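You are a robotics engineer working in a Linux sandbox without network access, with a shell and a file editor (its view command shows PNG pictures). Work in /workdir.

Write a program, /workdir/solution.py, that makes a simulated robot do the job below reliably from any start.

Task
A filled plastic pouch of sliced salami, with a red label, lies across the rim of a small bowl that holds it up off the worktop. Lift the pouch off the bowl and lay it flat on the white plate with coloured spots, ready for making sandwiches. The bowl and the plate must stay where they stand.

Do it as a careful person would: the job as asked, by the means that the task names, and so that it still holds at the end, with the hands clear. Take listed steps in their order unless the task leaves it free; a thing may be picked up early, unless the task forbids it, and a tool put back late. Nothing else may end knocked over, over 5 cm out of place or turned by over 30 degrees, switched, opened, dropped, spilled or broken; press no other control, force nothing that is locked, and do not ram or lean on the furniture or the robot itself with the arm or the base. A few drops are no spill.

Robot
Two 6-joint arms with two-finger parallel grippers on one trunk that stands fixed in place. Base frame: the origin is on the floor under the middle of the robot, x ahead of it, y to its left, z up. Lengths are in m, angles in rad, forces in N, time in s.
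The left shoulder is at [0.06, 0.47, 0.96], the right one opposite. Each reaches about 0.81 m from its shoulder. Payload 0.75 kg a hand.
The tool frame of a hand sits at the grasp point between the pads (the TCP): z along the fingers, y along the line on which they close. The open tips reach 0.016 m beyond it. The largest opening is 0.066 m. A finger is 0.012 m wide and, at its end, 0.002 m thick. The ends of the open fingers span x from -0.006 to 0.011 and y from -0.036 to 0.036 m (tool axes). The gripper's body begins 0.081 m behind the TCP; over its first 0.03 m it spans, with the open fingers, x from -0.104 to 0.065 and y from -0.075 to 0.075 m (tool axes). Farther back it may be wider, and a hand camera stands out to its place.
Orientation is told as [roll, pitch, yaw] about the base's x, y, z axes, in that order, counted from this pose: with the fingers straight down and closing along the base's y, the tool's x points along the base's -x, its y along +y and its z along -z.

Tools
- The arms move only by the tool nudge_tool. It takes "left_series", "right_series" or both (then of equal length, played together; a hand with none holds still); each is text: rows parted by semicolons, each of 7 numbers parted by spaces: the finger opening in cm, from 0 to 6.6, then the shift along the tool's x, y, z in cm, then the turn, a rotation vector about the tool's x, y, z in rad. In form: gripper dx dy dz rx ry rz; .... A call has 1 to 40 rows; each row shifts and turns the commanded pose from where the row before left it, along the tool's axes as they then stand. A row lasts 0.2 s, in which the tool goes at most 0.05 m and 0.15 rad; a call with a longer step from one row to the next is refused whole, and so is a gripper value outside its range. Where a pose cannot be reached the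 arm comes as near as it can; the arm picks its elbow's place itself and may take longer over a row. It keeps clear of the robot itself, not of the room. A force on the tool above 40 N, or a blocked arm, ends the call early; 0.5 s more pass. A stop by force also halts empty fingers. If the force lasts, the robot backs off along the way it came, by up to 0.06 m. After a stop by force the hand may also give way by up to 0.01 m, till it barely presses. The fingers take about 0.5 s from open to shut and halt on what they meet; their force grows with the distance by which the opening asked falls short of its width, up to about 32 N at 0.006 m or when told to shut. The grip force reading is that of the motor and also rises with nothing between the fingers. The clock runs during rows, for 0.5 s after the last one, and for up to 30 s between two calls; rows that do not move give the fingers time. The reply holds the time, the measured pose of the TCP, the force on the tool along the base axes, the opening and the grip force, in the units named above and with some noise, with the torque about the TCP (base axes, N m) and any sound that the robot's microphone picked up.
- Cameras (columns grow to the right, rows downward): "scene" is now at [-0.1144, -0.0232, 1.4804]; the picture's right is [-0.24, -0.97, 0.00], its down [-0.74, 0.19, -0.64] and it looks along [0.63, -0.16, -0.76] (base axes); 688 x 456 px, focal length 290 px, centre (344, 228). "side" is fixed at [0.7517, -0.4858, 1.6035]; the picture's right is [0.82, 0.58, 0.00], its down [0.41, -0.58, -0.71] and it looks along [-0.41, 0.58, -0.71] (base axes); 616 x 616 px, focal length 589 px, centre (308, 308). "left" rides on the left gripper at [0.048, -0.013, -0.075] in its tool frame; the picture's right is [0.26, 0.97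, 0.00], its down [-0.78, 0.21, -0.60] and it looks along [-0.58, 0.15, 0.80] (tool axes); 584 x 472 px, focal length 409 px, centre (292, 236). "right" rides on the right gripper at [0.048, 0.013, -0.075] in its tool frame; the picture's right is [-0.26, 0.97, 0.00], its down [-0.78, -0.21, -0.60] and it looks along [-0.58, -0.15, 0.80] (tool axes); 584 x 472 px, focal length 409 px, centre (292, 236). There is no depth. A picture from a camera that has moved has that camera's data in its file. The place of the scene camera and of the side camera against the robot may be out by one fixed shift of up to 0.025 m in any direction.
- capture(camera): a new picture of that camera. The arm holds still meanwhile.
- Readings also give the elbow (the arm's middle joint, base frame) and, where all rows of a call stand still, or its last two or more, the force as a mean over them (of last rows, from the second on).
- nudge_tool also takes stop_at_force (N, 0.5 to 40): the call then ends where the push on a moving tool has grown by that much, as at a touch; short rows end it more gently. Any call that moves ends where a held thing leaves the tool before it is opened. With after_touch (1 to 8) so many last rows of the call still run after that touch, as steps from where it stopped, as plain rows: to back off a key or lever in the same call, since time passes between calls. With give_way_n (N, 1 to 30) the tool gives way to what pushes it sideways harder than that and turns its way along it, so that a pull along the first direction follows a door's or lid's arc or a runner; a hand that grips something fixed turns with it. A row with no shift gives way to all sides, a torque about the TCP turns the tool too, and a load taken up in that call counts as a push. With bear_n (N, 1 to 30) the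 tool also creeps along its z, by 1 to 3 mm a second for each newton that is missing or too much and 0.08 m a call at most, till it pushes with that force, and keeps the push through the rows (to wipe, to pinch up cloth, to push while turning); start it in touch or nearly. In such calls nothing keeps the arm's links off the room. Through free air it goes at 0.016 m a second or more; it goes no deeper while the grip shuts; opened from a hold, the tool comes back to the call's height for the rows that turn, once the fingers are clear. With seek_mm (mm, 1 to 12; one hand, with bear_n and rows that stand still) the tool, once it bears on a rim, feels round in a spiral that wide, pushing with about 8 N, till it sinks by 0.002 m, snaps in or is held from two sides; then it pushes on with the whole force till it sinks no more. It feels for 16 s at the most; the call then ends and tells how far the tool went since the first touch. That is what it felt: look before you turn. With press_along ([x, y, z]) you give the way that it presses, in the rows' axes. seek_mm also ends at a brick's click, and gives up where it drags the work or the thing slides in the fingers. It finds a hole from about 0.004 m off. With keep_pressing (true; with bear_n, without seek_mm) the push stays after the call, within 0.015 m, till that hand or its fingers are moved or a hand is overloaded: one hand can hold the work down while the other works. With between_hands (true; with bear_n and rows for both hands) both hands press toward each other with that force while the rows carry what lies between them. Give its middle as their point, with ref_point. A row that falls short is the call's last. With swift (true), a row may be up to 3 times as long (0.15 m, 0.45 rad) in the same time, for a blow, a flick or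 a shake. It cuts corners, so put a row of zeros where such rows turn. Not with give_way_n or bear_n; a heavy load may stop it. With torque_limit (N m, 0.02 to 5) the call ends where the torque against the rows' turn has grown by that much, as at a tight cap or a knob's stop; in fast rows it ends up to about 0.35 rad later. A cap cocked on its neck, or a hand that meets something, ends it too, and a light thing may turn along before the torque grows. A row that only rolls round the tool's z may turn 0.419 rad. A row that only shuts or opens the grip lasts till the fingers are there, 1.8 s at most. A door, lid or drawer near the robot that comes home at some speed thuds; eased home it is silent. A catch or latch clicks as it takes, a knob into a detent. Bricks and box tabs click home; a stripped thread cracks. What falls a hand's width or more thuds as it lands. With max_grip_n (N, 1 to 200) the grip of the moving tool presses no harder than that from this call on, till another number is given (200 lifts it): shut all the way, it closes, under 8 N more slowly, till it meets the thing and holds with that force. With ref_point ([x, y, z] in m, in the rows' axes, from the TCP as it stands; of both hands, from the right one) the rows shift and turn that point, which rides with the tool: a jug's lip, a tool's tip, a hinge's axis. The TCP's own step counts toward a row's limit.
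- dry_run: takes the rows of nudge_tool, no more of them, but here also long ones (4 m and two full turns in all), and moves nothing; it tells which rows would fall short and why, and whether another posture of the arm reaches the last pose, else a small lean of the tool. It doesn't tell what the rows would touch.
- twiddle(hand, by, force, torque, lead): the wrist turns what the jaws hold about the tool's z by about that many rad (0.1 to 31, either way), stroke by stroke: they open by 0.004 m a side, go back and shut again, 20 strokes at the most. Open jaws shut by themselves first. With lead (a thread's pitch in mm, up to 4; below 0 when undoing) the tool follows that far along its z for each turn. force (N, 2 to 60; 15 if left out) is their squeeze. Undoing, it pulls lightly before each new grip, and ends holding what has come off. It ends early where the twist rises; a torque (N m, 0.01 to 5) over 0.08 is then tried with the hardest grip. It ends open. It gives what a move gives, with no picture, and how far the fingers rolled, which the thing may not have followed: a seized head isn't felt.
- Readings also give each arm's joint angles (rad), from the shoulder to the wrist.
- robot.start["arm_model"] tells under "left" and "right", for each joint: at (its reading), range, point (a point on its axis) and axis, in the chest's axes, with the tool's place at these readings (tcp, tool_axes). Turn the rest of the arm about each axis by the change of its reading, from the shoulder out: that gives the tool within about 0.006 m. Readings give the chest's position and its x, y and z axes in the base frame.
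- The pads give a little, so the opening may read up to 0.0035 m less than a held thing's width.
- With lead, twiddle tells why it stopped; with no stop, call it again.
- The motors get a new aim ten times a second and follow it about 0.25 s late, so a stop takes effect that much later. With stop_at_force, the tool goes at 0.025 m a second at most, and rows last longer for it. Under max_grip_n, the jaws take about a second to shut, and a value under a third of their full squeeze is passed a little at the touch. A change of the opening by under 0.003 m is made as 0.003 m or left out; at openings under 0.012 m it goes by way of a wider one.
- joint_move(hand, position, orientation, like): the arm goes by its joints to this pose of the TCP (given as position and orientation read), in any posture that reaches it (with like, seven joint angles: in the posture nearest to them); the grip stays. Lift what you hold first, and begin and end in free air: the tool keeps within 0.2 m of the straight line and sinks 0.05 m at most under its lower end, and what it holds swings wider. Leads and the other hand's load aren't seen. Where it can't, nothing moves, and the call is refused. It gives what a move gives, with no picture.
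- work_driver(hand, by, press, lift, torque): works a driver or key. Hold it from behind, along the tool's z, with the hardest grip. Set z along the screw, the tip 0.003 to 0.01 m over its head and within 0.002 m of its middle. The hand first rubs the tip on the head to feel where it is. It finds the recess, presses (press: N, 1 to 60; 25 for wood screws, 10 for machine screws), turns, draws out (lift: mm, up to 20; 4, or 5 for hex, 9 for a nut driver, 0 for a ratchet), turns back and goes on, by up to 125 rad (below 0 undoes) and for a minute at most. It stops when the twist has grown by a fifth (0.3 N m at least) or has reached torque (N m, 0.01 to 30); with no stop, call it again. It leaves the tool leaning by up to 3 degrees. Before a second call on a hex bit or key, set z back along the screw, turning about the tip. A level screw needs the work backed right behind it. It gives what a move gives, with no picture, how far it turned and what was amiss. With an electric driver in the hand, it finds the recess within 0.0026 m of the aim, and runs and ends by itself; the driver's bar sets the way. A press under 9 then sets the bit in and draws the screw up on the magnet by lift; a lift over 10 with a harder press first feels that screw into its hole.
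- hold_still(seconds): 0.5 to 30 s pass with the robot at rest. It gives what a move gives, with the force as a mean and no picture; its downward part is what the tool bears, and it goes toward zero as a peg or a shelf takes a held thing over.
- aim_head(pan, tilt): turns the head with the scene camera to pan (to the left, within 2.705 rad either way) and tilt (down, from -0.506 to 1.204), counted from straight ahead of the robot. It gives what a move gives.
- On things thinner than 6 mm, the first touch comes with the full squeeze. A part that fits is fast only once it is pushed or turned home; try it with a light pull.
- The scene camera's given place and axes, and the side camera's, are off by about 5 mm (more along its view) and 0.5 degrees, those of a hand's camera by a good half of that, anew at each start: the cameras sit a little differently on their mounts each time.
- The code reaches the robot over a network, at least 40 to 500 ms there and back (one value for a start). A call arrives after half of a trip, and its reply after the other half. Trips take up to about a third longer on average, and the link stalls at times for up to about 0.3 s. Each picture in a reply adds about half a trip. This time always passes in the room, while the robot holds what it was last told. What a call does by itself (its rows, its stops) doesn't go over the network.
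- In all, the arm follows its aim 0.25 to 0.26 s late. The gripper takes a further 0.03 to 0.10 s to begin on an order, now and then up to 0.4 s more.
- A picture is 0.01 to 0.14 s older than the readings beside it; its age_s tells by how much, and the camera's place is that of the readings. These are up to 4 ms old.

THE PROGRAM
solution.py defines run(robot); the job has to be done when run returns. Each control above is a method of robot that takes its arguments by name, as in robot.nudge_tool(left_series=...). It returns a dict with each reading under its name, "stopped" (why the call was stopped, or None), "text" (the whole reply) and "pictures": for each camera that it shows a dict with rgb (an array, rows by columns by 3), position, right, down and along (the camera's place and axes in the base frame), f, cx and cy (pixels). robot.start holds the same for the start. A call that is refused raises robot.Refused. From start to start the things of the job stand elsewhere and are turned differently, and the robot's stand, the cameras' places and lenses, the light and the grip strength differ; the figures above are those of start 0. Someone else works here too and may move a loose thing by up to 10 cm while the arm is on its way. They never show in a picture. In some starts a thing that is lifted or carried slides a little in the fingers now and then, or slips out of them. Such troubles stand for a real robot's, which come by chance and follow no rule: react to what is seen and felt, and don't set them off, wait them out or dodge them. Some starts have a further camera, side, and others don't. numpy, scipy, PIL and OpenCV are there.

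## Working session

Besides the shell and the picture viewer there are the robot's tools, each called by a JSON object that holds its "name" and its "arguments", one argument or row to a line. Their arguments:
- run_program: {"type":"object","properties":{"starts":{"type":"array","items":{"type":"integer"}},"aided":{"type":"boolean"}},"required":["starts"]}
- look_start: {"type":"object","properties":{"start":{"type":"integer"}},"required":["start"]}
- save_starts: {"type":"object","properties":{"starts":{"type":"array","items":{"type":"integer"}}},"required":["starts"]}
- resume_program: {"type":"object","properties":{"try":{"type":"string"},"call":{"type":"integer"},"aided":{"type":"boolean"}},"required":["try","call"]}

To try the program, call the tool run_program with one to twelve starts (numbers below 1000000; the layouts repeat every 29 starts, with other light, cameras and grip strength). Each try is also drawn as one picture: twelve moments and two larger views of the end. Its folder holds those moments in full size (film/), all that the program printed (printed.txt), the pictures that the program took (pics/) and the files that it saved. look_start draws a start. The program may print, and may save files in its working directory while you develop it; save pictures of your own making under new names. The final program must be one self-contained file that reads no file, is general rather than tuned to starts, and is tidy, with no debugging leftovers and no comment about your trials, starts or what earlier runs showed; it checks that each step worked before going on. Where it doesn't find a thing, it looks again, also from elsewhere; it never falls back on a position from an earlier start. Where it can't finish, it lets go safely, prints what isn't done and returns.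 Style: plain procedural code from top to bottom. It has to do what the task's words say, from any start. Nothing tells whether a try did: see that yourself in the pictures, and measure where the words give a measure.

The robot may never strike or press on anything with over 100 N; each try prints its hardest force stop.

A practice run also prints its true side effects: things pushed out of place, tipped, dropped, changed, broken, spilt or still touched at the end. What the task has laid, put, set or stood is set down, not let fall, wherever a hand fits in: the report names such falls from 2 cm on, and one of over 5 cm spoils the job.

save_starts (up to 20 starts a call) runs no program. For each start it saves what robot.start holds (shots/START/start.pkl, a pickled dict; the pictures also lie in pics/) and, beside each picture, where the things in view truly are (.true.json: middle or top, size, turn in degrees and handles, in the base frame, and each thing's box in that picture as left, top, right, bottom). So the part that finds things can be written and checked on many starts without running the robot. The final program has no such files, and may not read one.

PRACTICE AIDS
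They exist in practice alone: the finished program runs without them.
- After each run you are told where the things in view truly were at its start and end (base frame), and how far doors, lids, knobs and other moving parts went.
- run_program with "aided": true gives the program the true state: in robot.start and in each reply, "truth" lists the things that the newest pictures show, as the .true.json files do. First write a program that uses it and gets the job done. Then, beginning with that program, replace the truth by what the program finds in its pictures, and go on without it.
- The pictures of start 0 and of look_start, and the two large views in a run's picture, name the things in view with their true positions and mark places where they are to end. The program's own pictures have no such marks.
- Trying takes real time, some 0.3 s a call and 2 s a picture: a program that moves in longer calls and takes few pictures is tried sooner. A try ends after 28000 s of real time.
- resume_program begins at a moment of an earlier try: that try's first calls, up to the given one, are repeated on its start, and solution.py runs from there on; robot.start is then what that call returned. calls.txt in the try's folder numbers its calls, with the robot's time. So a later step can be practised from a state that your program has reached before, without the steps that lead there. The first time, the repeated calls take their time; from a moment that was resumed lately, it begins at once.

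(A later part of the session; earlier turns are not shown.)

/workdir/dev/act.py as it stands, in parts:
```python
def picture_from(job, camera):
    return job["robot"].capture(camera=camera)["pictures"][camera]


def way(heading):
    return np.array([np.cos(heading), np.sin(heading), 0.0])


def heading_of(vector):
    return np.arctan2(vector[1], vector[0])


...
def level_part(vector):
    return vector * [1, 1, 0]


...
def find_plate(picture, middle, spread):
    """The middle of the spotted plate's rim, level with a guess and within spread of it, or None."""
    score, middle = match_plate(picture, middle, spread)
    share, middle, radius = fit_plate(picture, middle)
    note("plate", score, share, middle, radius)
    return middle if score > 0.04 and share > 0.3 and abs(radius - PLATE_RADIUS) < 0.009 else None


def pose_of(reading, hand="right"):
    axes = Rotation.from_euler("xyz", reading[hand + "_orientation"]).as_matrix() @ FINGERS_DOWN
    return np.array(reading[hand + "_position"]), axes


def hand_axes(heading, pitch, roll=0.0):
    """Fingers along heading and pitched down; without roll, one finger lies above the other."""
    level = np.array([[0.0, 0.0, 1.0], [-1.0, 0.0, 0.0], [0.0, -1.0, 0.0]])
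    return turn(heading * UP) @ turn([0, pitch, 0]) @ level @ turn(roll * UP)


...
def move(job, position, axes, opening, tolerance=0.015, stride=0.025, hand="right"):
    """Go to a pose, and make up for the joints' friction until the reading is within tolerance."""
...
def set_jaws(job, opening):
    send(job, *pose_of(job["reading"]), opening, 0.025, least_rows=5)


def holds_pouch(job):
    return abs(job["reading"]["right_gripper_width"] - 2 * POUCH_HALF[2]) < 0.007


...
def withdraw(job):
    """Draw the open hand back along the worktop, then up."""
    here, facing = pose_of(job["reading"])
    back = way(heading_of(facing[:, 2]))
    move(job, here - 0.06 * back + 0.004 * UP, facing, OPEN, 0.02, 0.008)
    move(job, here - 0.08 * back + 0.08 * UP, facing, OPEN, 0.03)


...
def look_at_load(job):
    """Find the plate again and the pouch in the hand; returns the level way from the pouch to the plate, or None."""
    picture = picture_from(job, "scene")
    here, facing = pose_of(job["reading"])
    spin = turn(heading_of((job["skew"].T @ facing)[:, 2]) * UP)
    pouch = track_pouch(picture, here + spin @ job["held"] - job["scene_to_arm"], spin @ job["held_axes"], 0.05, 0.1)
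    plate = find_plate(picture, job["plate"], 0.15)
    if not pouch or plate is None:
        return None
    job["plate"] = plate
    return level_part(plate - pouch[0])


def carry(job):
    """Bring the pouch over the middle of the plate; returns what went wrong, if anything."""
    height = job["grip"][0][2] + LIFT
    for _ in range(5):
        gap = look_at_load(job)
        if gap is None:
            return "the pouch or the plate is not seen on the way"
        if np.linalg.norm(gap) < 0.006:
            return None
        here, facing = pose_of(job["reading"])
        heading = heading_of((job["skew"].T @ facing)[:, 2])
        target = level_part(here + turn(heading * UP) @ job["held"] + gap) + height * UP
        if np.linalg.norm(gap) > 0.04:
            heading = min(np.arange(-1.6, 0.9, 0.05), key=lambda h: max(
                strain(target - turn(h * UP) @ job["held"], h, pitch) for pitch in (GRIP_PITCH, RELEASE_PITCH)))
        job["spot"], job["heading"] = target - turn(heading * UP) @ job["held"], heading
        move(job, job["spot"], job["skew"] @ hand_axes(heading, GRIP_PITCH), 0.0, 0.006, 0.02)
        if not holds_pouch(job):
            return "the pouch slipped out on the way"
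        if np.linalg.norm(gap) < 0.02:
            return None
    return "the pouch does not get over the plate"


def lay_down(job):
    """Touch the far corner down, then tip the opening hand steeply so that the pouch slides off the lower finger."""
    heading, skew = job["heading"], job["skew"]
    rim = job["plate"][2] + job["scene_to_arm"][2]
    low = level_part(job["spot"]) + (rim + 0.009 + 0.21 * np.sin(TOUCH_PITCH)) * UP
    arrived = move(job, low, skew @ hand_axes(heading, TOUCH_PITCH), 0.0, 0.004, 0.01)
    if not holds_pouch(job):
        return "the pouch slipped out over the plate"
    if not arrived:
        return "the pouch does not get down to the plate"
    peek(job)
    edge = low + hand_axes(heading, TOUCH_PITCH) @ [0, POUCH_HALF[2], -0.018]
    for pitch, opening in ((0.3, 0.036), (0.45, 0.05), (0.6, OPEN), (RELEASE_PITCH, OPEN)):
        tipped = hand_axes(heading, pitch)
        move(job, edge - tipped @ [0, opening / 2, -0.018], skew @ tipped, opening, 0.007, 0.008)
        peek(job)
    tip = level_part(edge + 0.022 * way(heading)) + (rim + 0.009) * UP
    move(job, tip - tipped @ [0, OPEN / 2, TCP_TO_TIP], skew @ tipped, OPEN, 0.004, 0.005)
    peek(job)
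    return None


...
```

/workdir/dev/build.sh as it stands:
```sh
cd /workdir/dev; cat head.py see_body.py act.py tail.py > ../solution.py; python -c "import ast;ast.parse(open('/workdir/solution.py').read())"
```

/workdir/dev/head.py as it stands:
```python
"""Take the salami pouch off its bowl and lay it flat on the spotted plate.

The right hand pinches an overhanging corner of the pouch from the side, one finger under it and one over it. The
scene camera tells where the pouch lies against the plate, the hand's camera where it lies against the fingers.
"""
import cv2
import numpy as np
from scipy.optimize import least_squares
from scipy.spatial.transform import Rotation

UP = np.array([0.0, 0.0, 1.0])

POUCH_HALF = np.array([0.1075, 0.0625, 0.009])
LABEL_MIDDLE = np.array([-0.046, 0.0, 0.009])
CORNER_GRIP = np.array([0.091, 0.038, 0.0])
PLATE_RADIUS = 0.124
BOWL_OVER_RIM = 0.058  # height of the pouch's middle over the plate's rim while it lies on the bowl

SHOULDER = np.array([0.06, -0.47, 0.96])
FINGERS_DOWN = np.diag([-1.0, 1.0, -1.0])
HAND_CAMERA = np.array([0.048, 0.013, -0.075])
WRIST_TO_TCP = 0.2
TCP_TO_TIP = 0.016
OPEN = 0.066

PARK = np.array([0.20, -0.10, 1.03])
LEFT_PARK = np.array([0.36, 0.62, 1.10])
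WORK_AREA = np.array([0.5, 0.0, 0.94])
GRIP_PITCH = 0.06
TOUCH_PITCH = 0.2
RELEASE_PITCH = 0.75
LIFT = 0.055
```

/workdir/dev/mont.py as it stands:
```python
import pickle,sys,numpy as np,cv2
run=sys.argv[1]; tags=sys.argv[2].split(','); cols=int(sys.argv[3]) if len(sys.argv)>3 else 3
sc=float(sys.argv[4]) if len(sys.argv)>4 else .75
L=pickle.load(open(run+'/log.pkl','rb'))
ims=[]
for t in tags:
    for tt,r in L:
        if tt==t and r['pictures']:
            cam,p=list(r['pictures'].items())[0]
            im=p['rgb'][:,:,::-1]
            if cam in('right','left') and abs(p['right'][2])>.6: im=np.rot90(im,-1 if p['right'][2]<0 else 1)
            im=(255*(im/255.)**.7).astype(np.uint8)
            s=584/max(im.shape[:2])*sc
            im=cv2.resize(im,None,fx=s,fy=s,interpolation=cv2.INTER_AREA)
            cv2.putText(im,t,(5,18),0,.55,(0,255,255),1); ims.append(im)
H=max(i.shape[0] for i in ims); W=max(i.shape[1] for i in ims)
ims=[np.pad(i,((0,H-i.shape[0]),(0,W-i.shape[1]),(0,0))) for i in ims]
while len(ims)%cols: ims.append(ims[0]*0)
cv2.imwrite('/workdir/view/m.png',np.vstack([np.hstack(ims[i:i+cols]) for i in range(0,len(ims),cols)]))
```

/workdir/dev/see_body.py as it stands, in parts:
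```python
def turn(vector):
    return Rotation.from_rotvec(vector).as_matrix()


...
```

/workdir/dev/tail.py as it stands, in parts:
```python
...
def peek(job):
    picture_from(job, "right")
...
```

```bash
cd /workdir/runs; head -48 008_start4/log.txt | cut -c1-200
```

```text
1 nudge  survey:312 t5.1 [ 0.201 -0.1    1.032] h14 p8.1 w65.9 Fz3.9 
2 captu scene survey:316 TRUE [0.45, 0.03, 0.967] y0.0 t0 [0.958, 0.976] PL [0.435, -0.389] BO [0.45, 0.03]
   # pouch 0.776 [0.478 0.029 0.969] [-0.546 -1.859 -0.45 ]
   # plate 0.424 0.992 [ 0.457 -0.393  0.911] 0.126
   # RESULT [0.021 0.422 0.058] 1.937
3 nudge  look_with_hand:344<pick_up:357 t9.3 [ 0.328 -0.06   1.059] h24 p8.2 w65.9 Fz-8.5 
4 nudge  look_with_hand:344<pick_up:357 t10.1 [ 0.331 -0.063  1.074] h24 p7.2 w65.9 Fz-8.3 
5 captu right look_with_hand:346<pick_up:357 TRUE [0.45, 0.03, 0.967] y0.0 t0 [0.958, 0.976] PL [0.435, -0.389]
   # hand 0.776 [0.459 0.032 0.961] [ 1.904  1.17  -1.892]
6 nudge  look_with_hand:344<pick_up:358 t11.8 [ 0.345 -0.029  1.052] h24 p6.0 w65.9 Fz1.8 
7 nudge  look_with_hand:344<pick_up:358 t12.6 [ 0.348 -0.026  1.039] h24 p6.7 w65.9 Fz2.4 
8 captu right look_with_hand:346<pick_up:358 TRUE [0.45, 0.03, 0.967] y0.0 t0 [0.958, 0.976] PL [0.435, -0.389]
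   # hand 0.734 [0.46 0.03 0.96] [ 2.012  1.172 -1.744]
   # offset [-0.018  0.001 -0.008] [ 2.017  1.164 -1.303]
9 nudge  pick_up:370 t16.5 [ 0.308 -0.034  1.03 ] h22 p3.2 w65.9 Fz5.2 
10 nudge  pick_up:371 t18.1 [ 0.307 -0.033  0.968] h23 p3.8 w65.9 Fz6.7 
11 captu scene pick_up:373 TRUE [0.45, 0.03, 0.967] y0.0 t0 [0.958, 0.976] PL [0.435, -0.389] BO [0.45, 0.03]
   # pouch 0.777 [0.479 0.029 0.969] [-0.48  -1.796 -0.516]
12 nudge  pick_up:376 t20.1 [ 0.341 -0.022  0.964] h22 p3.9 w65.9 Fz3.7 
13 nudge  pick_up:376 t20.8 [ 0.342 -0.019  0.966] h22 p3.9 w65.9 Fz2.2 
14 nudge  pick_up:376 t22.0 [ 0.367 -0.007  0.97 ] h22 p3.9 w65.9 Fz3.9 
15 nudge  set_jaws:289<pick_up:378 t23.6 [ 0.368 -0.006  0.97 ] h22 p3.8 w30.0 Fz4.4 
16 nudge  set_jaws:289<pick_up:379 t25.3 [ 0.368 -0.006  0.97 ] h22 p3.8 w17.5 Fz4.4 
17 nudge  pick_up:385 t26.7 [ 0.368 -0.006  0.998] h23 p5.5 w17.2 Fz-10.6 
18 nudge  pick_up:385 t27.7 [ 0.369 -0.007  1.022] h22 p3.9 w17.2 Fz-10.3 
19 captu scene look_at_load:391<carry:406 TRUE [0.452, 0.029, 1.021] y0.0 t3 [1.005, 1.036] PL [0.435, -0.389] BO [0.45, 0.03]
   # pouch 0.709 [0.481 0.028 1.022] [-1.947  0.975 -0.504]
   # plate 0.260 0.592 [ 0.457 -0.393  0.911] 0.127
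20 nudge  carry:418 t32.1 [ 0.369 -0.314  1.028] h-47 p7.0 w17.2 Fz-7.0 
21 nudge  carry:418 t32.9 [ 0.368 -0.32   1.026] h-47 p6.3 w17.2 Fz-2.4 
22 captu scene look_at_load:391<carry:406 TRUE [0.427, -0.387, 1.021] y-70.0 t5 [1.0, 1.041] PL [0.435, -0.389] BO [0.45, 0.03]
   # pouch 0.665 [ 0.454 -0.393  1.021] [  1.042   5.304 -69.328]
   # plate 0.045 0.275 [ 0.511 -0.393  0.911] 0.122
   # TROUBLE the pouch or the plate is not seen on the way
23 nudge  put_back:451 t37.5 [ 0.368 -0.014  1.023] h22 p3.5 w17.2 Fz0.6 
24 nudge  put_back:452 t39.5 [ 0.37  -0.005  0.968] h23 p3.1 w17.2 Fz5.9 
25 nudge  put_back:452 t40.2 [ 0.37  -0.006  0.967] h23 p3.1 w17.5 Fz6.6 
26 nudge  set_jaws:289<put_back:453 t42.0 [ 0.369 -0.006  0.962] h22 p3.6 w65.9 Fz3.2 
27 nudge  withdraw:306 t44.2 [ 0.315 -0.027  0.951] h22 p4.7 w65.9 Fz-9.9 
28 nudge  withdraw:307 t45.6 [ 0.294 -0.04   1.04 ] h22 p3.4 w65.9 Fz-8.9 
29 nudge  survey:312 t47.3 [ 0.2   -0.098  1.035] h15 p7.7 w65.9 Fz-5.2 
30 captu scene survey:316 TRUE [0.454, 0.036, 0.967] y1.0 t0 [0.958, 0.976] PL [0.435, -0.389] BO [0.45, 0.03]
   # pouch 0.780 [0.482 0.035 0.968] [-0.492 -1.908  0.936]
   # plate 0.426 0.992 [ 0.457 -0.393  0.911] 0.126
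   # RESULT [0.026 0.428 0.058] 1.971
31 nudge  look_with_hand:344<pick_up:357 t51.6 [ 0.336 -0.064  1.073] h25 p7.8 w65.9 Fz-6.2 
32 captu right look_with_hand:346<pick_up:357 TRUE [0.454, 0.036, 0.967] y1.0 t0 [0.958, 0.976] PL [0.435, -0.389]
   # hand 0.786 [0.462 0.038 0.961] [ 1.84   1.241 -0.387]
```

```bash
cd /workdir/dev; python mont.py ../runs/008_start0 27,30,32,34,36,41 3 0.85
```

```text
(no output)
```

View /workdir/view/m.png

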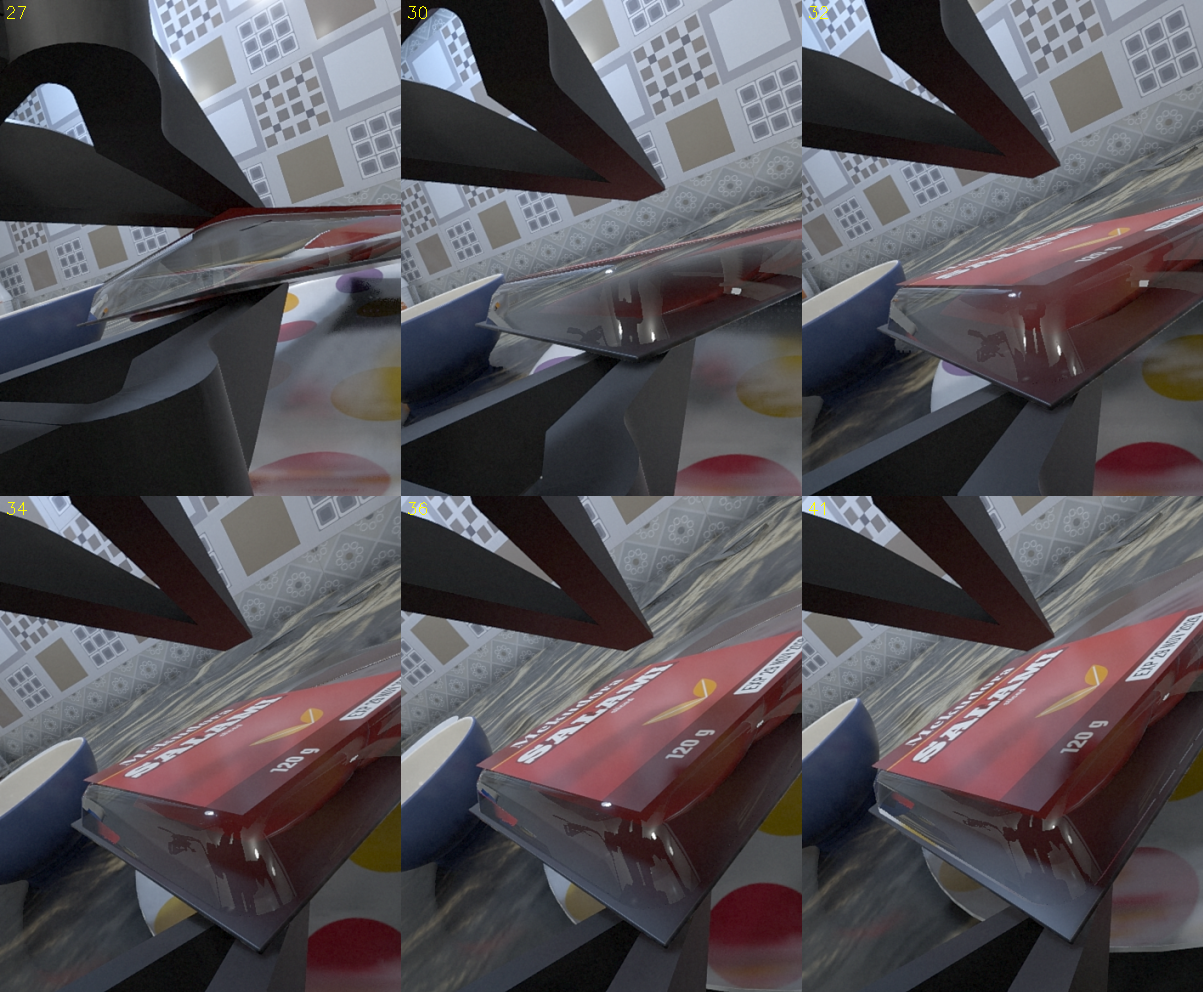

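```bash
cd /workdir/dev; python mont.py ../runs/008_start4 19,22 2 1.1; cp ../view/m.png ../view/a.png; python mont.py ../runs/008_start11 23,43 2 1.1; python -c "
import cv2,numpy as np
cv2.imwrite('/workdir/view/m.png',np.vstack([cv2.imread('/workdir/view/a.png'),cv2.imread('/workdir/view/m.png')]))"
```

```text
(no output)
```

View /workdir/view/m.png

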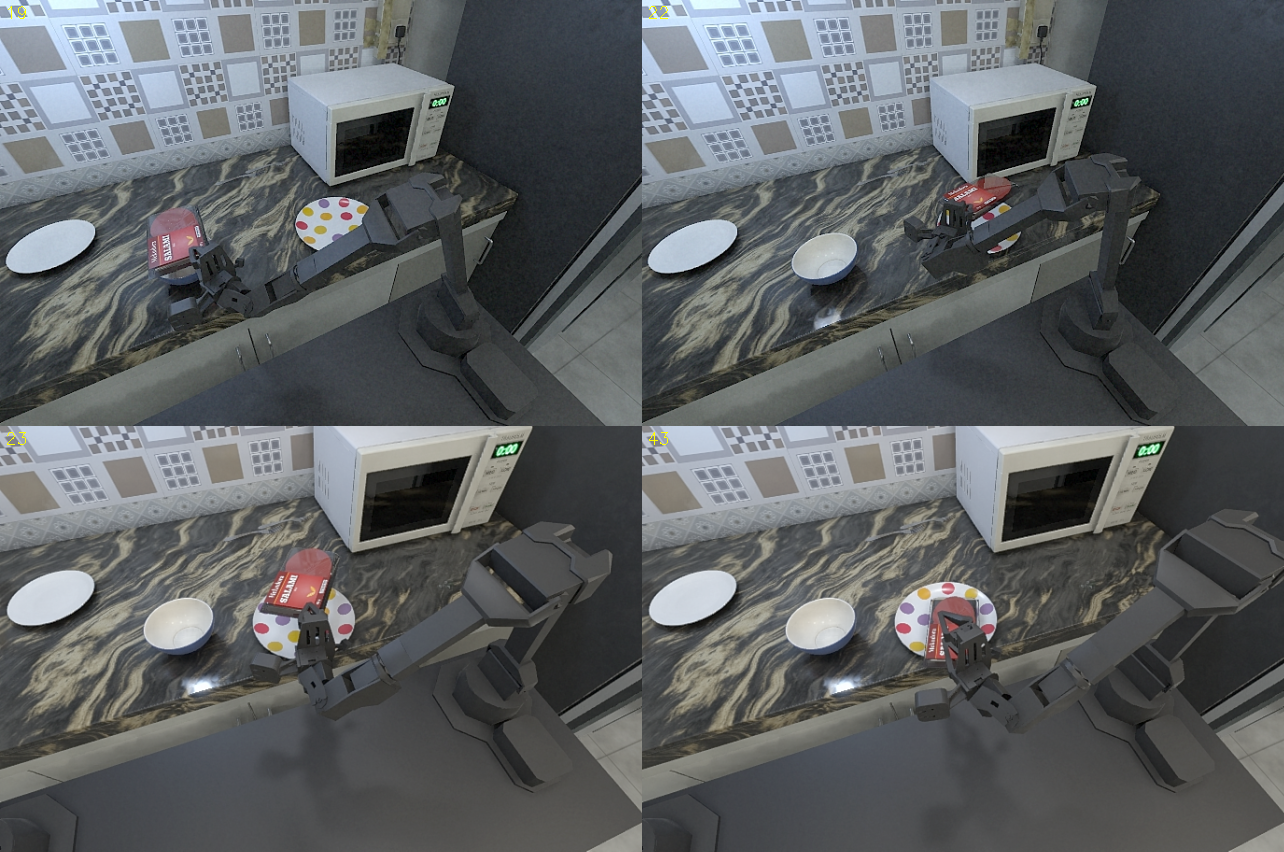

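```bash
cd /workdir/dev; python - <<'E'
h=open('head.py').read()
h=h.replace("PARK = np.array([0.20, -0.10, 1.03])","PARK = np.array([0.15, -0.12, 0.97])").replace("LIFT = 0.055\n","LIFT = 0.055\nOVERHANG = 0.014  # the far corner is laid over the rim, as it would slide down the slope inside it\n")
open('head.py','w').write(h)
s=open('act.py').read()
s=s.replace("score > 0.04 and share > 0.3 and abs(radius - PLATE_RADIUS) < 0.009","score > 0.05 and share > 0.4 and abs(radius - PLATE_RADIUS) < 0.008")
s=s.replace('''    plate = find_plate(picture, job["plate"], 0.15)
    if not pouch or plate is None:
        return None
    job["plate"] = plate
    return level_part(plate - pouch[0])
''','''    plate = find_plate(picture, job["plate"], 0.15)
    if plate is not None and np.linalg.norm(plate - job["plate"]) > 0.006:
        job["plate"] = plate
    return level_part(job["plate"] - pouch[0]) if pouch else None
''')
s=s.replace('''        if np.linalg.norm(gap) < 0.006:
            return None
''','')
s=s.replace('''        job["spot"], job["heading"] = target - turn(heading * UP) @ job["held"], heading
        move(job, job["spot"], job["skew"] @ hand_axes(heading, GRIP_PITCH), 0.0, 0.006, 0.02)
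        if not holds_pouch(job):
            return "the pouch slipped out on the way"
        if np.linalg.norm(gap) < 0.02:
            return None
''','''        job["spot"], job["heading"] = target - turn(heading * UP) @ job["held"] + OVERHANG * way(heading), heading
        if np.linalg.norm(gap) < 0.04:
            return None
        move(job, job["spot"], job["skew"] @ hand_axes(heading, GRIP_PITCH), 0.0, 0.01, 0.02)
        if not holds_pouch(job):
            return "the pouch slipped out on the way"
''')
s=s.replace("(rim + 0.009) * UP\n","(rim + 0.016) * UP\n")
s=s.replace('''        peek(job)
    tip''','''    peek(job)
    tip''')
s=s.replace("move(job, here - 0.06 * back + 0.004 * UP, facing, OPEN, 0.02, 0.008)","move(job, here - 0.06 * back + 0.008 * UP, facing, OPEN, 0.03, 0.03)")
open('act.py','w').write(s)
E
sh build.sh
cat > brief.sh <<'E'
for d in "$@"; do echo "== $d"; grep -E "TRUE|TROUBLE|RESULT|offset|thud|slip|reach|stopped|left the" $d/log.txt | grep -v look_with_hand | sed -e 's/ captu//' | cut -c1-170; done
E
```

```text
(no output)
```

{"name": "run_program", "arguments": {
  "starts": [0,4,11],
  "aided": true
}}

```text
start 0: the program ran to its end; ended at 61 s after 37 calls; force stops 0; side effects: none; picture: runs/009_start0/film.png
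truly, at the start (base frame, m): sliced meat pack middle [0.5, 0.13, 0.967], turned 0.0 degrees; spotted plate middle [0.495, -0.118, 0.899], turned -89.0 degrees; cereal bowl middle [0.5, 0.13, 0.924], turned -90.0 degrees; sandwich pack cover middle [0.706, 0.735, 0.939], turned -96.0 degrees; mug middle [0.67, 0.865, 0.937], turned -140.0 degrees; sandwich pack cover middle [0.701, 0.624, 0.939], turned -82.0 degrees; ham sandwich middle [0.71, 0.735, 0.916]; cheese sandwich middle [0.705, 0.624, 0.915]; sandwich pack middle [0.71, 0.735, 0.894], turned -96.0 degrees; sandwich pack middle [0.705, 0.625, 0.894], turned -82.0 degrees
truly, at the end (base frame, m): sliced meat pack middle [0.529, -0.13, 0.913], turned -29.0 degrees; spotted plate middle [0.495, -0.118, 0.899], turned -89.0 degrees; sandwich pack cover middle [0.706, 0.735, 0.939], turned -96.0 degrees; mug middle [0.67, 0.865, 0.937], turned -140.0 degrees; sandwich pack cover middle [0.701, 0.624, 0.939], turned -82.0 degrees; ham sandwich middle [0.71, 0.735, 0.916]; cereal bowl middle [0.5, 0.13, 0.924], turned -90.0 degrees; cheese sandwich middle [0.705, 0.624, 0.915]; sandwich pack middle [0.71, 0.735, 0.894], turned -96.0 degrees; sandwich pack middle [0.705, 0.625, 0.894], turned -82.0 degrees
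Not done: the pouch is not in the middle of the plate

start 4: the program ran to its end; ended at 105 s after 70 calls; force stops 0; side effects: salami tipped; salami on the floor; salami lies in plate spotted, not on its rim; picture: runs/009_start4/film.png
truly, at the start (base frame, m): sliced meat pack middle [0.45, 0.03, 0.967], turned 0.0 degrees; spotted plate middle [0.435, -0.389, 0.899], turned 161.0 degrees; sandwich pack cover middle [0.651, 0.524, 0.939], turned -82.0 degrees; cheese sandwich middle [0.654, 0.525, 0.915]; sandwich pack middle [0.655, 0.525, 0.894], turned -82.0 degrees; sandwich pack cover middle [0.656, 0.635, 0.939], turned -96.0 degrees; ham sandwich middle [0.66, 0.635, 0.916]; sandwich pack middle [0.66, 0.635, 0.894], turned -96.0 degrees; side plate middle [0.7, 0.35, 0.9], turned -90.0 degrees; microwave door middle [0.625, -0.652, 1.043], turned to 0.0 degrees (shut 0.0, open 98.0); cereal bowl middle [0.45, 0.03, 0.924], turned -90.0 degrees; mug middle [0.62, 0.765, 0.937], turned -140.0 degrees
truly, at the end (base frame, m): 
truly, parts that move: microwave door turns from 0 (shut) to 98 (open) degrees: 0 at the start, 0 to 0 on the way, 0 at the end
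Not done: the pouch or the plate is not to be seen

start 11: the program ran to its end; ended at 55 s after 41 calls; force stops 0; side effects: none; picture: runs/009_start11/film.png
truly, at the start (base frame, m): sliced meat pack middle [0.4, 0.13, 0.967], turned 0.0 degrees; spotted plate middle [0.367, -0.146, 0.899], turned 74.0 degrees; cereal bowl middle [0.4, 0.13, 0.924], turned -90.0 degrees
truly, at the end (base frame, m): sliced meat pack middle [0.402, -0.158, 0.912], turned -25.0 degrees; spotted plate middle [0.367, -0.146, 0.899], turned 74.0 degrees; sandwich pack cover middle [0.601, 0.624, 0.939], turned -82.0 degrees; cheese sandwich middle [0.604, 0.625, 0.915]; sandwich pack middle [0.605, 0.625, 0.894], turned -82.0 degrees; sandwich pack cover middle [0.606, 0.735, 0.939], turned -96.0 degrees; ham sandwich middle [0.61, 0.735, 0.916]; sandwich pack middle [0.61, 0.735, 0.894], turned -96.0 degrees; cereal bowl middle [0.4, 0.13, 0.924], turned -90.0 degrees; mug middle [0.57, 0.865, 0.937], turned -140.0 degrees; side plate middle [0.65, 0.45, 0.9], turned -90.0 degrees; lid middle [0.75, 0.83, 1.1], turned -90.0 degrees
Not done: the pouch is not in the middle of the plate
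```

```bash
cd /workdir/runs; tail -n +24 009_start0/log.txt | cut -c1-180; echo; sh ../dev/brief.sh 009_start11; echo; tail -n +22 009_start4/log.txt | cut -c1-220 | head -75
```

```text
17 nudge  pick_up:386 t32.1 [0.4   0.103 1.035] h26 p1.4 w17.3 Fz-8.9 
18 captu scene look_at_load:392<carry:406 TRUE [0.5, 0.129, 1.026] y0.0 t2 [1.012, 1.04] PL [0.495, -0.118] BO [0.5, 0.13]
   # pouch 0.746 [0.521 0.127 1.02 ] [-2.168  0.037 -0.657]
   # plate 0.358 0.858 [ 0.509 -0.122  0.904] 0.126
19 nudge  carry:418 t35.9 [ 0.396 -0.09   1.042] h-6 p1.0 w17.3 Fz-6.4 
20 captu scene look_at_load:392<carry:406 TRUE [0.496, -0.119, 1.033] y-33.0 t3 [1.018, 1.047] PL [0.495, -0.118] BO [0.5, 0.13]
   # pouch 0.720 [ 0.515 -0.124  1.029] [ -0.14    1.19  -33.204]
   # plate 0.087 0.542 [ 0.51  -0.122  0.904] 0.126
21 nudge  lay_down:429 t39.3 [ 0.403 -0.093  0.983] h-6 p8.4 w17.3 Fz4.3 
22 nudge  lay_down:429 t40.5 [ 0.404 -0.092  0.963] h-6 p9.7 w17.3 Fz3.3 
23 captu right lay_down:434 TRUE [0.503, -0.121, 0.94] y-33.0 t11 [0.908, 0.971] PL [0.495, -0.118]
24 nudge  lay_down:438 t43.0 [ 0.406 -0.091  0.953] h-6 p15.3 w36.5 Fz-9.0 
25 nudge  lay_down:438 t44.4 [ 0.406 -0.091  0.971] h-6 p15.0 w36.5 Fz-8.1 
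26 nudge  lay_down:438 t46.3 [ 0.41  -0.091  0.973] h-5 p23.6 w50.2 Fz-8.4 
27 nudge  lay_down:438 t48.2 [ 0.417 -0.092  0.975] h-6 p32.2 w65.8 Fz-8.0 
28 nudge  lay_down:438 t50.1 [ 0.42  -0.092  0.973] h-5 p41.0 w65.6 Fz-7.1 
29 captu right lay_down:439 TRUE [0.529, -0.13, 0.913] y-29.0 t4 [0.898, 0.929] PL [0.495, -0.118]
30 nudge  lay_down:441 t51.8 [ 0.42  -0.091  0.974] h-5 p40.8 w65.6 Fz-0.7 
31 nudge  lay_down:441 t53.2 [ 0.417 -0.093  0.969] h-5 p40.5 w65.6 Fz1.9 
32 nudge  lay_down:441 t54.2 [ 0.416 -0.092  0.969] h-5 p40.5 w65.6 Fz0.3 
33 captu right lay_down:442 TRUE [0.529, -0.13, 0.913] y-29.0 t4 [0.898, 0.929] PL [0.495, -0.118]
   # TROUBLE None
34 nudge  withdraw:307 t56.1 [ 0.358 -0.085  0.966] h-6 p40.6 w65.6 Fz-3.9 
35 nudge  withdraw:308 t57.8 [ 0.334 -0.089  1.044] h-5 p40.6 w65.6 Fz-7.8 
36 nudge  survey:313 t60.4 [ 0.153 -0.116  0.984] h15 p7.7 w65.6 Fz4.2 
37 captu scene survey:317 TRUE [0.529, -0.13, 0.913] y-29.0 t4 [0.898, 0.929] PL [0.495, -0.118] BO [0.5, 0.13]
   # pouch 0.763 [ 0.547 -0.135  0.908] [ -2.423  -4.009 -29.272]
   # plate 0.331 0.825 [ 0.509 -0.122  0.904] 0.126
   # RESULT [ 0.038 -0.013  0.004] 4.633

== 009_start11
3 scene survey:317 TRUE [0.4, 0.13, 0.967] y0.0 t0 [0.958, 0.976] PL [0.367, -0.146] BO [0.4, 0.13]
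   # RESULT [0.036 0.279 0.058] 1.508
   # offset [-0.015  0.01  -0.006] [0.239 2.868 1.702]
12 scene pick_up:374 TRUE [0.4, 0.13, 0.967] y0.0 t0 [0.958, 0.976] PL [0.367, -0.146] BO [0.4, 0.13]
21 scene look_at_load:392<carry:406 TRUE [0.402, 0.128, 1.021] y0.0 t3 [1.005, 1.037] PL [0.367, -0.146] BO [0.4, 0.13]
23 scene look_at_load:392<carry:406 TRUE [0.381, -0.149, 1.036] y-29.0 t3 [1.02, 1.052] PL [0.367, -0.146] BO [0.4, 0.13]
26 right lay_down:434 TRUE [0.385, -0.148, 0.94] y-30.0 t12 [0.906, 0.974] PL [0.367, -0.146]
32 right lay_down:439 TRUE [0.395, -0.153, 0.929] y-26.0 t7 [0.905, 0.953] PL [0.367, -0.146]
36 right lay_down:442 TRUE [0.402, -0.158, 0.912] y-25.0 t5 [0.894, 0.93] PL [0.367, -0.146]
   # TROUBLE None
41 scene survey:317 TRUE [0.402, -0.158, 0.912] y-25.0 t5 [0.894, 0.93] PL [0.367, -0.146] BO [0.4, 0.13]
   # RESULT [ 0.037 -0.013  0.004] 5.188

15 nudge  set_jaws:290<pick_up:379 t23.6 [ 0.368 -0.006  0.968] h22 p3.6 w30.0 Fz3.5 
16 nudge  set_jaws:290<pick_up:380 t25.4 [ 0.368 -0.006  0.968] h22 p3.6 w17.5 Fz4.5 
17 nudge  pick_up:386 t26.8 [ 0.368 -0.006  0.999] h22 p5.5 w17.2 Fz-10.4 
18 nudge  pick_up:386 t27.8 [ 0.369 -0.007  1.022] h22 p4.0 w17.2 Fz-11.1 
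19 captu scene look_at_load:392<carry:406 TRUE [0.452, 0.028, 1.021] y0.0 t3 [1.005, 1.037] PL [0.435, -0.389] BO [0.45, 0.03]
   # pouch 0.704 [0.481 0.028 1.023] [-2.333  0.884 -0.479]
   # plate 0.260 0.575 [ 0.457 -0.393  0.911] 0.127
20 nudge  carry:418 t32.3 [ 0.38  -0.323  1.024] h-47 p7.2 w17.2 Fz-7.5 
21 captu scene look_at_load:392<carry:406 TRUE [0.439, -0.389, 1.017] y-69.0 t6 [0.994, 1.039] PL [0.435, -0.389] BO [0.45, 0.03]
   # pouch 0.365 [ 0.494 -0.409  0.993] [ -0.315  -4.512 -79.167]
   # plate 0.059 0.242 [ 0.454 -0.393  0.911] 0.124
   # TROUBLE the pouch or the plate is not seen on the way
22 nudge  put_back:449 t37.2 [ 0.369 -0.015  1.035] h22 p2.9 w17.2 Fz1.0 
23 nudge  put_back:449 t38.0 [ 0.37  -0.008  1.023] h22 p3.4 w17.2 Fz0.2 
24 nudge  put_back:450 t39.9 [ 0.37  -0.003  0.97 ] h23 p3.1 w17.2 Fz6.1 
25 nudge  put_back:450 t40.7 [ 0.369 -0.006  0.966] h23 p3.0 w17.5 Fz6.9 
26 nudge  set_jaws:290<put_back:451 t42.5 [ 0.369 -0.007  0.962] h23 p3.6 w65.9 Fz5.3 
27 nudge  withdraw:307 t43.6 [ 0.316 -0.029  0.953] h23 p4.8 w65.9 Fz-9.8 
28 nudge  withdraw:308 t45.0 [ 0.292 -0.041  1.039] h22 p3.7 w65.9 Fz-9.4 
29 nudge  survey:313 t47.1 [ 0.152 -0.117  0.987] h16 p7.4 w65.9 Fz5.6 
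30 nudge  survey:313 t47.9 [ 0.15  -0.122  0.97 ] h14 p8.5 w65.9 Fz4.0 
31 captu scene survey:317 TRUE [0.457, 0.03, 0.967] y-1.0 t0 [0.958, 0.976] PL [0.435, -0.389] BO [0.45, 0.03]
   # pouch 0.784 [0.486 0.029 0.968] [-0.5   -1.96  -1.425]
   # plate 0.425 0.992 [ 0.457 -0.393  0.911] 0.126
   # RESULT [0.029 0.422 0.057] 2.023
32 nudge  look_with_hand:345<pick_up:358 t52.1 [ 0.334 -0.057  1.055] h22 p8.8 w65.9 Fz-8.8 
33 nudge  look_with_hand:345<pick_up:358 t52.9 [ 0.336 -0.06   1.075] h23 p7.2 w65.9 Fz-8.7 
34 captu right look_with_hand:347<pick_up:358 TRUE [0.457, 0.03, 0.967] y-1.0 t0 [0.958, 0.976] PL [0.435, -0.389]
   # hand 0.772 [0.465 0.032 0.961] [ 1.893  1.212 -2.728]
35 nudge  look_with_hand:345<pick_up:359 t54.7 [ 0.351 -0.027  1.053] h23 p6.0 w65.9 Fz1.3 
36 nudge  look_with_hand:345<pick_up:359 t55.5 [ 0.354 -0.023  1.038] h23 p6.1 w65.9 Fz3.1 
37 captu right look_with_hand:347<pick_up:359 TRUE [0.457, 0.03, 0.967] y-1.0 t0 [0.958, 0.976] PL [0.435, -0.389]
   # hand 0.729 [0.467 0.03  0.96 ] [ 2.022  1.091 -2.691]
   # offset [-0.019  0.001 -0.008] [ 2.036  1.066 -1.274]
38 nudge  pick_up:371 t59.5 [ 0.312 -0.031  1.025] h21 p3.9 w65.9 Fz1.4 
39 nudge  pick_up:372 t60.9 [ 0.313 -0.03   0.973] h21 p3.5 w65.9 Fz4.7 
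40 nudge  pick_up:372 t61.6 [ 0.315 -0.032  0.969] h21 p3.6 w65.9 Fz5.7 
41 captu scene pick_up:374 TRUE [0.457, 0.03, 0.967] y-1.0 t0 [0.958, 0.976] PL [0.435, -0.389] BO [0.45, 0.03]
   # pouch 0.778 [0.485 0.029 0.968] [-0.537 -1.735 -1.335]
42 nudge  pick_up:377 t63.6 [ 0.347 -0.022  0.965] h21 p3.9 w65.9 Fz4.1 
43 nudge  pick_up:377 t64.4 [ 0.349 -0.018  0.969] h21 p3.5 w65.9 Fz5.0 
44 nudge  pick_up:377 t65.6 [ 0.371 -0.005  0.967] h21 p3.7 w65.9 Fz4.1 
45 nudge  pick_up:377 t66.3 [ 0.373 -0.004  0.967] h22 p3.8 w65.9 Fz2.1 
46 nudge  pick_up:377 t67.1 [ 0.374 -0.005  0.967] h22 p3.8 w65.9 Fz3.2 
47 nudge  set_jaws:290<pick_up:379 t68.7 [ 0.377 -0.006  0.967] h21 p3.7 w30.4 Fz1.4 
48 nudge  set_jaws:290<pick_up:380 t70.4 [ 0.377 -0.006  0.968] h21 p3.7 w17.5 Fz0.4 
49 nudge  pick_up:386 t71.8 [ 0.377 -0.006  1.001] h21 p5.3 w17.2 Fz-10.6 
50 nudge  pick_up:386 t72.8 [ 0.375 -0.006  1.024] h21 p3.9 w17.2 Fz-9.7 
51 captu scene look_at_load:392<carry:406 TRUE [0.46, 0.031, 1.022] y0.0 t3 [1.007, 1.038] PL [0.435, -0.389] BO [0.455, 0.032]
   # pouch 0.706 [0.49  0.03  1.023] [-2.069  1.128 -0.836]
   # plate 0.252 0.567 [ 0.457 -0.393  0.911] 0.127
52 nudge  carry:418 t77.5 [ 0.382 -0.322  1.023] h-49 p7.3 w17.2 Fz-7.1 
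53 captu scene look_at_load:392<carry:406 TRUE [0.441, -0.391, 1.015] y-71.0 t7 [0.992, 1.038] PL [0.435, -0.389] BO [0.455, 0.032]
   # pouch 0.367 [ 0.491 -0.409  0.996] [ -1.244  -1.789 -79.942]
   # plate 0.041 0.283 [ 0.452 -0.393  0.911] 0.122
   # TROUBLE the pouch or the plate is not seen on the way
54 nudge  put_back:449 t82.3 [ 0.373 -0.014  1.032] h21 p3.0 w17.2 Fz1.4 
55 nudge  put_back:449 t83.3 [ 0.377 -0.007  1.024] h22 p3.5 w17.2 Fz1.2 
56 nudge  put_back:450 t85.4 [ 0.378 -0.001  0.97 ] h22 p3.1 w17.2 Fz5.6 
57 nudge  put_back:450 t86.2 [ 0.377 -0.005  0.967] h22 p3.0 w17.5 Fz5.2 
58 nudge  put_back:450 t86.9 [ 0.376 -0.005  0.966] h22 p2.9 w17.2 Fz3.3 
59 nudge  set_jaws:290<put_back:451 t88.5 [ 0.37  -0.005  0.963] h22 p3.8 w65.1 Fz6.6 
60 nudge  withdraw:307 t89.7 [ 0.318 -0.028  0.951] h22 p5.2 w65.5 Fz-9.1 
61 nudge  withdraw:308 t91.0 [ 0.294 -0.04   1.042] h22 p3.8 w65.5 Fz-8.8 
62 nudge  survey:313 t93.2 [ 0.149 -0.115  0.986] h15 p7.8 w65.5 Fz6.1 heard: thud
63 nudge  survey:313 t94.1 [ 0.15  -0.121  0.971] h15 p8.5 w65.5 Fz6.2 
64 captu scene survey:317
   # pouch 0.285 [ 0.576 -0.398  0.868] [-0.474  0.325 66.324]
   # pouch 0.275 [ 0.572 -0.396  0.874] [ 0.212  0.598 66.092]
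   # pouch 0.178 [ 0.453 -0.46   0.97 ] [  0.101   0.102 -25.74 ]
65 aim_h  survey:316 t97.6 [ 0.15  -0.122  0.97 ] h15 p8.5 w65.5 Fz4.1 
66 captu scene survey:317
   # pouch 0.282 [ 0.567 -0.393  0.875] [ 0.457  1.308 65.56 ]
   # pouch 0.274 [ 0.575 -0.397  0.87 ] [ 0.474  1.464 66.449]
   # pouch 0.182 [ 0.448 -0.45   0.975] [  0.079   0.484 -25.929]
```

View /workdir/runs/009_start4/film.png

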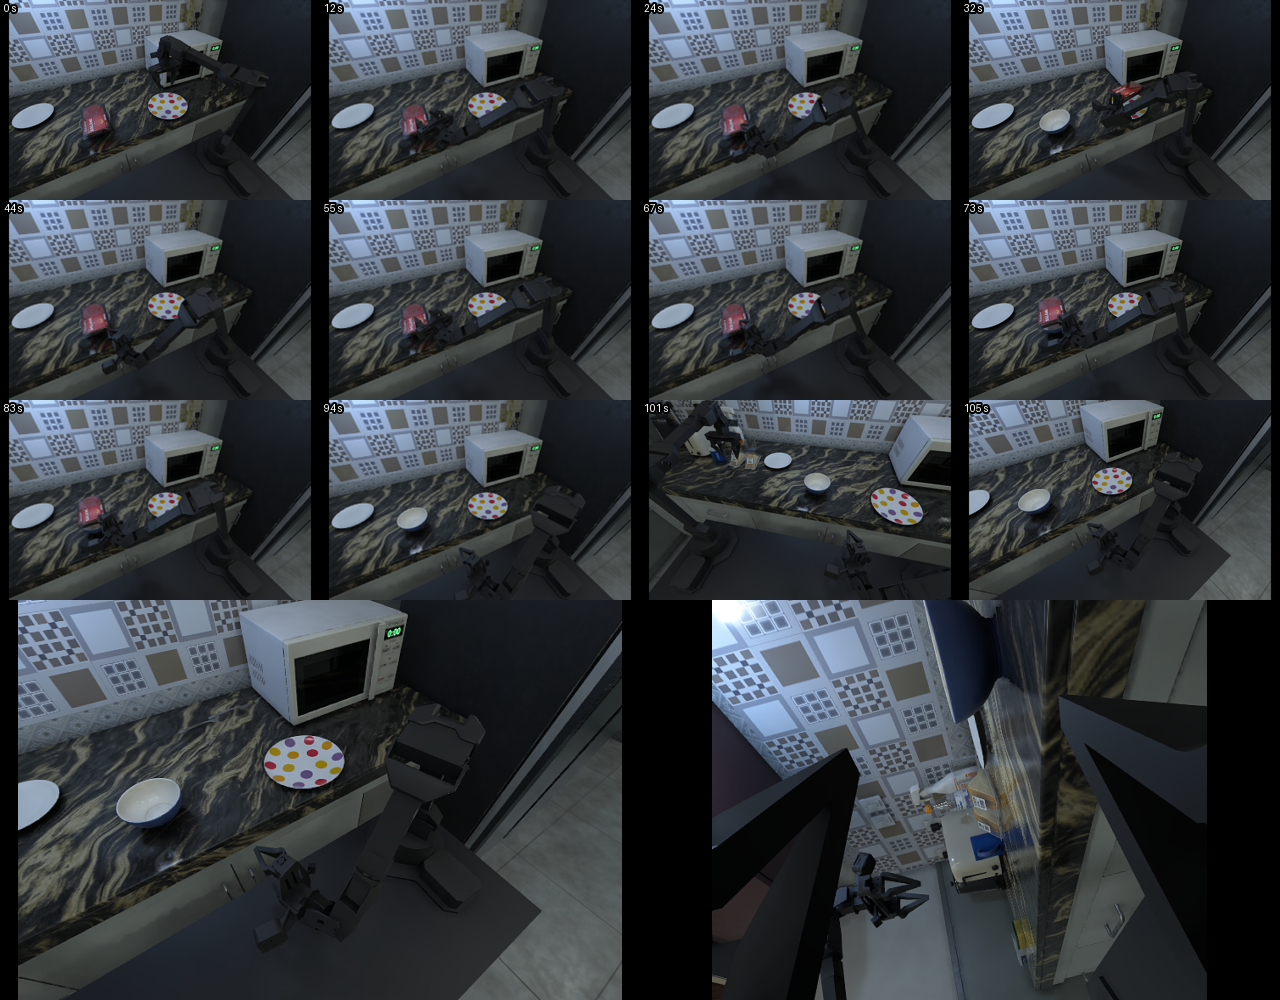

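```bash
cd /workdir/dev; cat > exp.py <<'E'


def run(robot):
    job = {"robot": robot, "reading": robot.start}
    picture_from(job, "right"); picture_from(job, "scene")
    set_jaws(job, OPEN)
    picture_from(job, "right"); picture_from(job, "scene")
    here, facing = pose_of(job["reading"])
    back = way(heading_of(facing[:, 2]))
    move(job, here - 0.06 * back + 0.008 * UP, facing, OPEN, 0.03, 0.03)
    picture_from(job, "right"); picture_from(job, "scene")
    move(job, here - 0.08 * back + 0.08 * UP, facing, OPEN, 0.03)
    picture_from(job, "right"); picture_from(job, "scene")
E
cat head.py see_body.py act.py exp.py tail.py > ../solution.py; sed -n 55,62p ../runs/009_start4/calls.txt | cut -c1-200
```

```text
55 83.3 s nudge_tool
56 85.4 s nudge_tool
57 86.2 s nudge_tool
58 86.9 s nudge_tool
59 88.5 s nudge_tool
60 89.7 s nudge_tool
61 91.0 s nudge_tool
62 93.2 s nudge_tool
```

{"name": "resume_program", "arguments": {
  "try": "009_start4",
  "call": 58,
  "aided": true
}}

```text
start 4: the program ran to its end; ended at 93 s after 11 calls; force stops 0; side effects: salami is still touched; picture: runs/010_start4/film.png
truly, at the start (base frame, m): sliced meat pack middle [0.45, 0.03, 0.967], turned 0.0 degrees; spotted plate middle [0.435, -0.389, 0.899], turned 161.0 degrees; sandwich pack cover middle [0.651, 0.524, 0.939], turned -82.0 degrees; cheese sandwich middle [0.654, 0.525, 0.915]; sandwich pack middle [0.655, 0.525, 0.894], turned -82.0 degrees; sandwich pack cover middle [0.656, 0.635, 0.939], turned -96.0 degrees; ham sandwich middle [0.66, 0.635, 0.916]; sandwich pack middle [0.66, 0.635, 0.894], turned -96.0 degrees; side plate middle [0.7, 0.35, 0.9], turned -90.0 degrees; microwave door middle [0.625, -0.652, 1.043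], turned to 0.0 degrees (shut 0.0, open 98.0); cereal bowl middle [0.45, 0.03, 0.924], turned -90.0 degrees; mug middle [0.62, 0.765, 0.937], turned -140.0 degrees
truly, at the end (base frame, m): sliced meat pack middle [0.398, 0.02, 0.985], turned -1.0 degrees; spotted plate middle [0.435, -0.389, 0.899], turned 161.0 degrees; cereal bowl middle [0.472, 0.04, 0.924], turned -89.0 degrees; sandwich pack cover middle [0.651, 0.524, 0.939], turned -82.0 degrees; cheese sandwich middle [0.654, 0.525, 0.915]; sandwich pack middle [0.655, 0.525, 0.894], turned -82.0 degrees; sandwich pack cover middle [0.656, 0.635, 0.939], turned -96.0 degrees; ham sandwich middle [0.66, 0.635, 0.916]; sandwich pack middle [0.66, 0.635, 0.894], turned -96.0 degrees; side plate middle [0.7, 0.35, 0.9], turned -90.0 degrees; mug middle [0.62, 0.765, 0.937], turned -140.0 degrees
truly, parts that move: microwave door turns from 0 (shut) to 98 (open) degrees: 0 at the start, 0 to 0 on the way, 0 at the end
```

```bash
cd /workdir/dev; cut -c1-170 ../runs/010_start4/log.txt; python mont.py ../runs/010_start4 1,4,7,10 4 0.7
```

```text
1 captu right  TRUE [0.46, 0.034, 0.968] y1.0 t1 [0.958, 0.978] PL [0.435, -0.389]
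2 captu scene  TRUE [0.46, 0.034, 0.968] y1.0 t1 [0.958, 0.978] PL [0.435, -0.389] BO [0.455, 0.031]
3 nudge  set_jaws:290 t89.7 [ 0.37  -0.006  0.964] h22 p3.8 w65.5 Fz6.7 
4 captu right  TRUE [0.426, 0.022, 0.983] y0.0 t22 [0.93, 1.037] PL [0.435, -0.389]
5 captu scene  TRUE [0.426, 0.022, 0.983] y0.0 t22 [0.93, 1.037] PL [0.435, -0.389] BO [0.451, 0.031]
6 nudge   t91.1 [ 0.318 -0.028  0.951] h22 p5.3 w65.9 Fz-9.2 
7 captu right  TRUE [0.398, 0.02, 0.967] y0.0 t19 [0.919, 1.014] PL [0.435, -0.389]
8 captu scene  TRUE [0.397, 0.02, 0.966] y0.0 t18 [0.919, 1.013] PL [0.435, -0.389] BO [0.472, 0.04]
9 nudge   t92.7 [ 0.294 -0.04   1.041] h21 p3.7 w65.9 Fz-9.2 
10 captu right  TRUE [0.398, 0.02, 0.985] y-1.0 t19 [0.936, 1.034] PL [0.435, -0.389]
11 captu scene  TRUE [0.398, 0.02, 0.985] y-1.0 t19 [0.936, 1.034] PL [0.435, -0.389] BO [0.472, 0.04]
```

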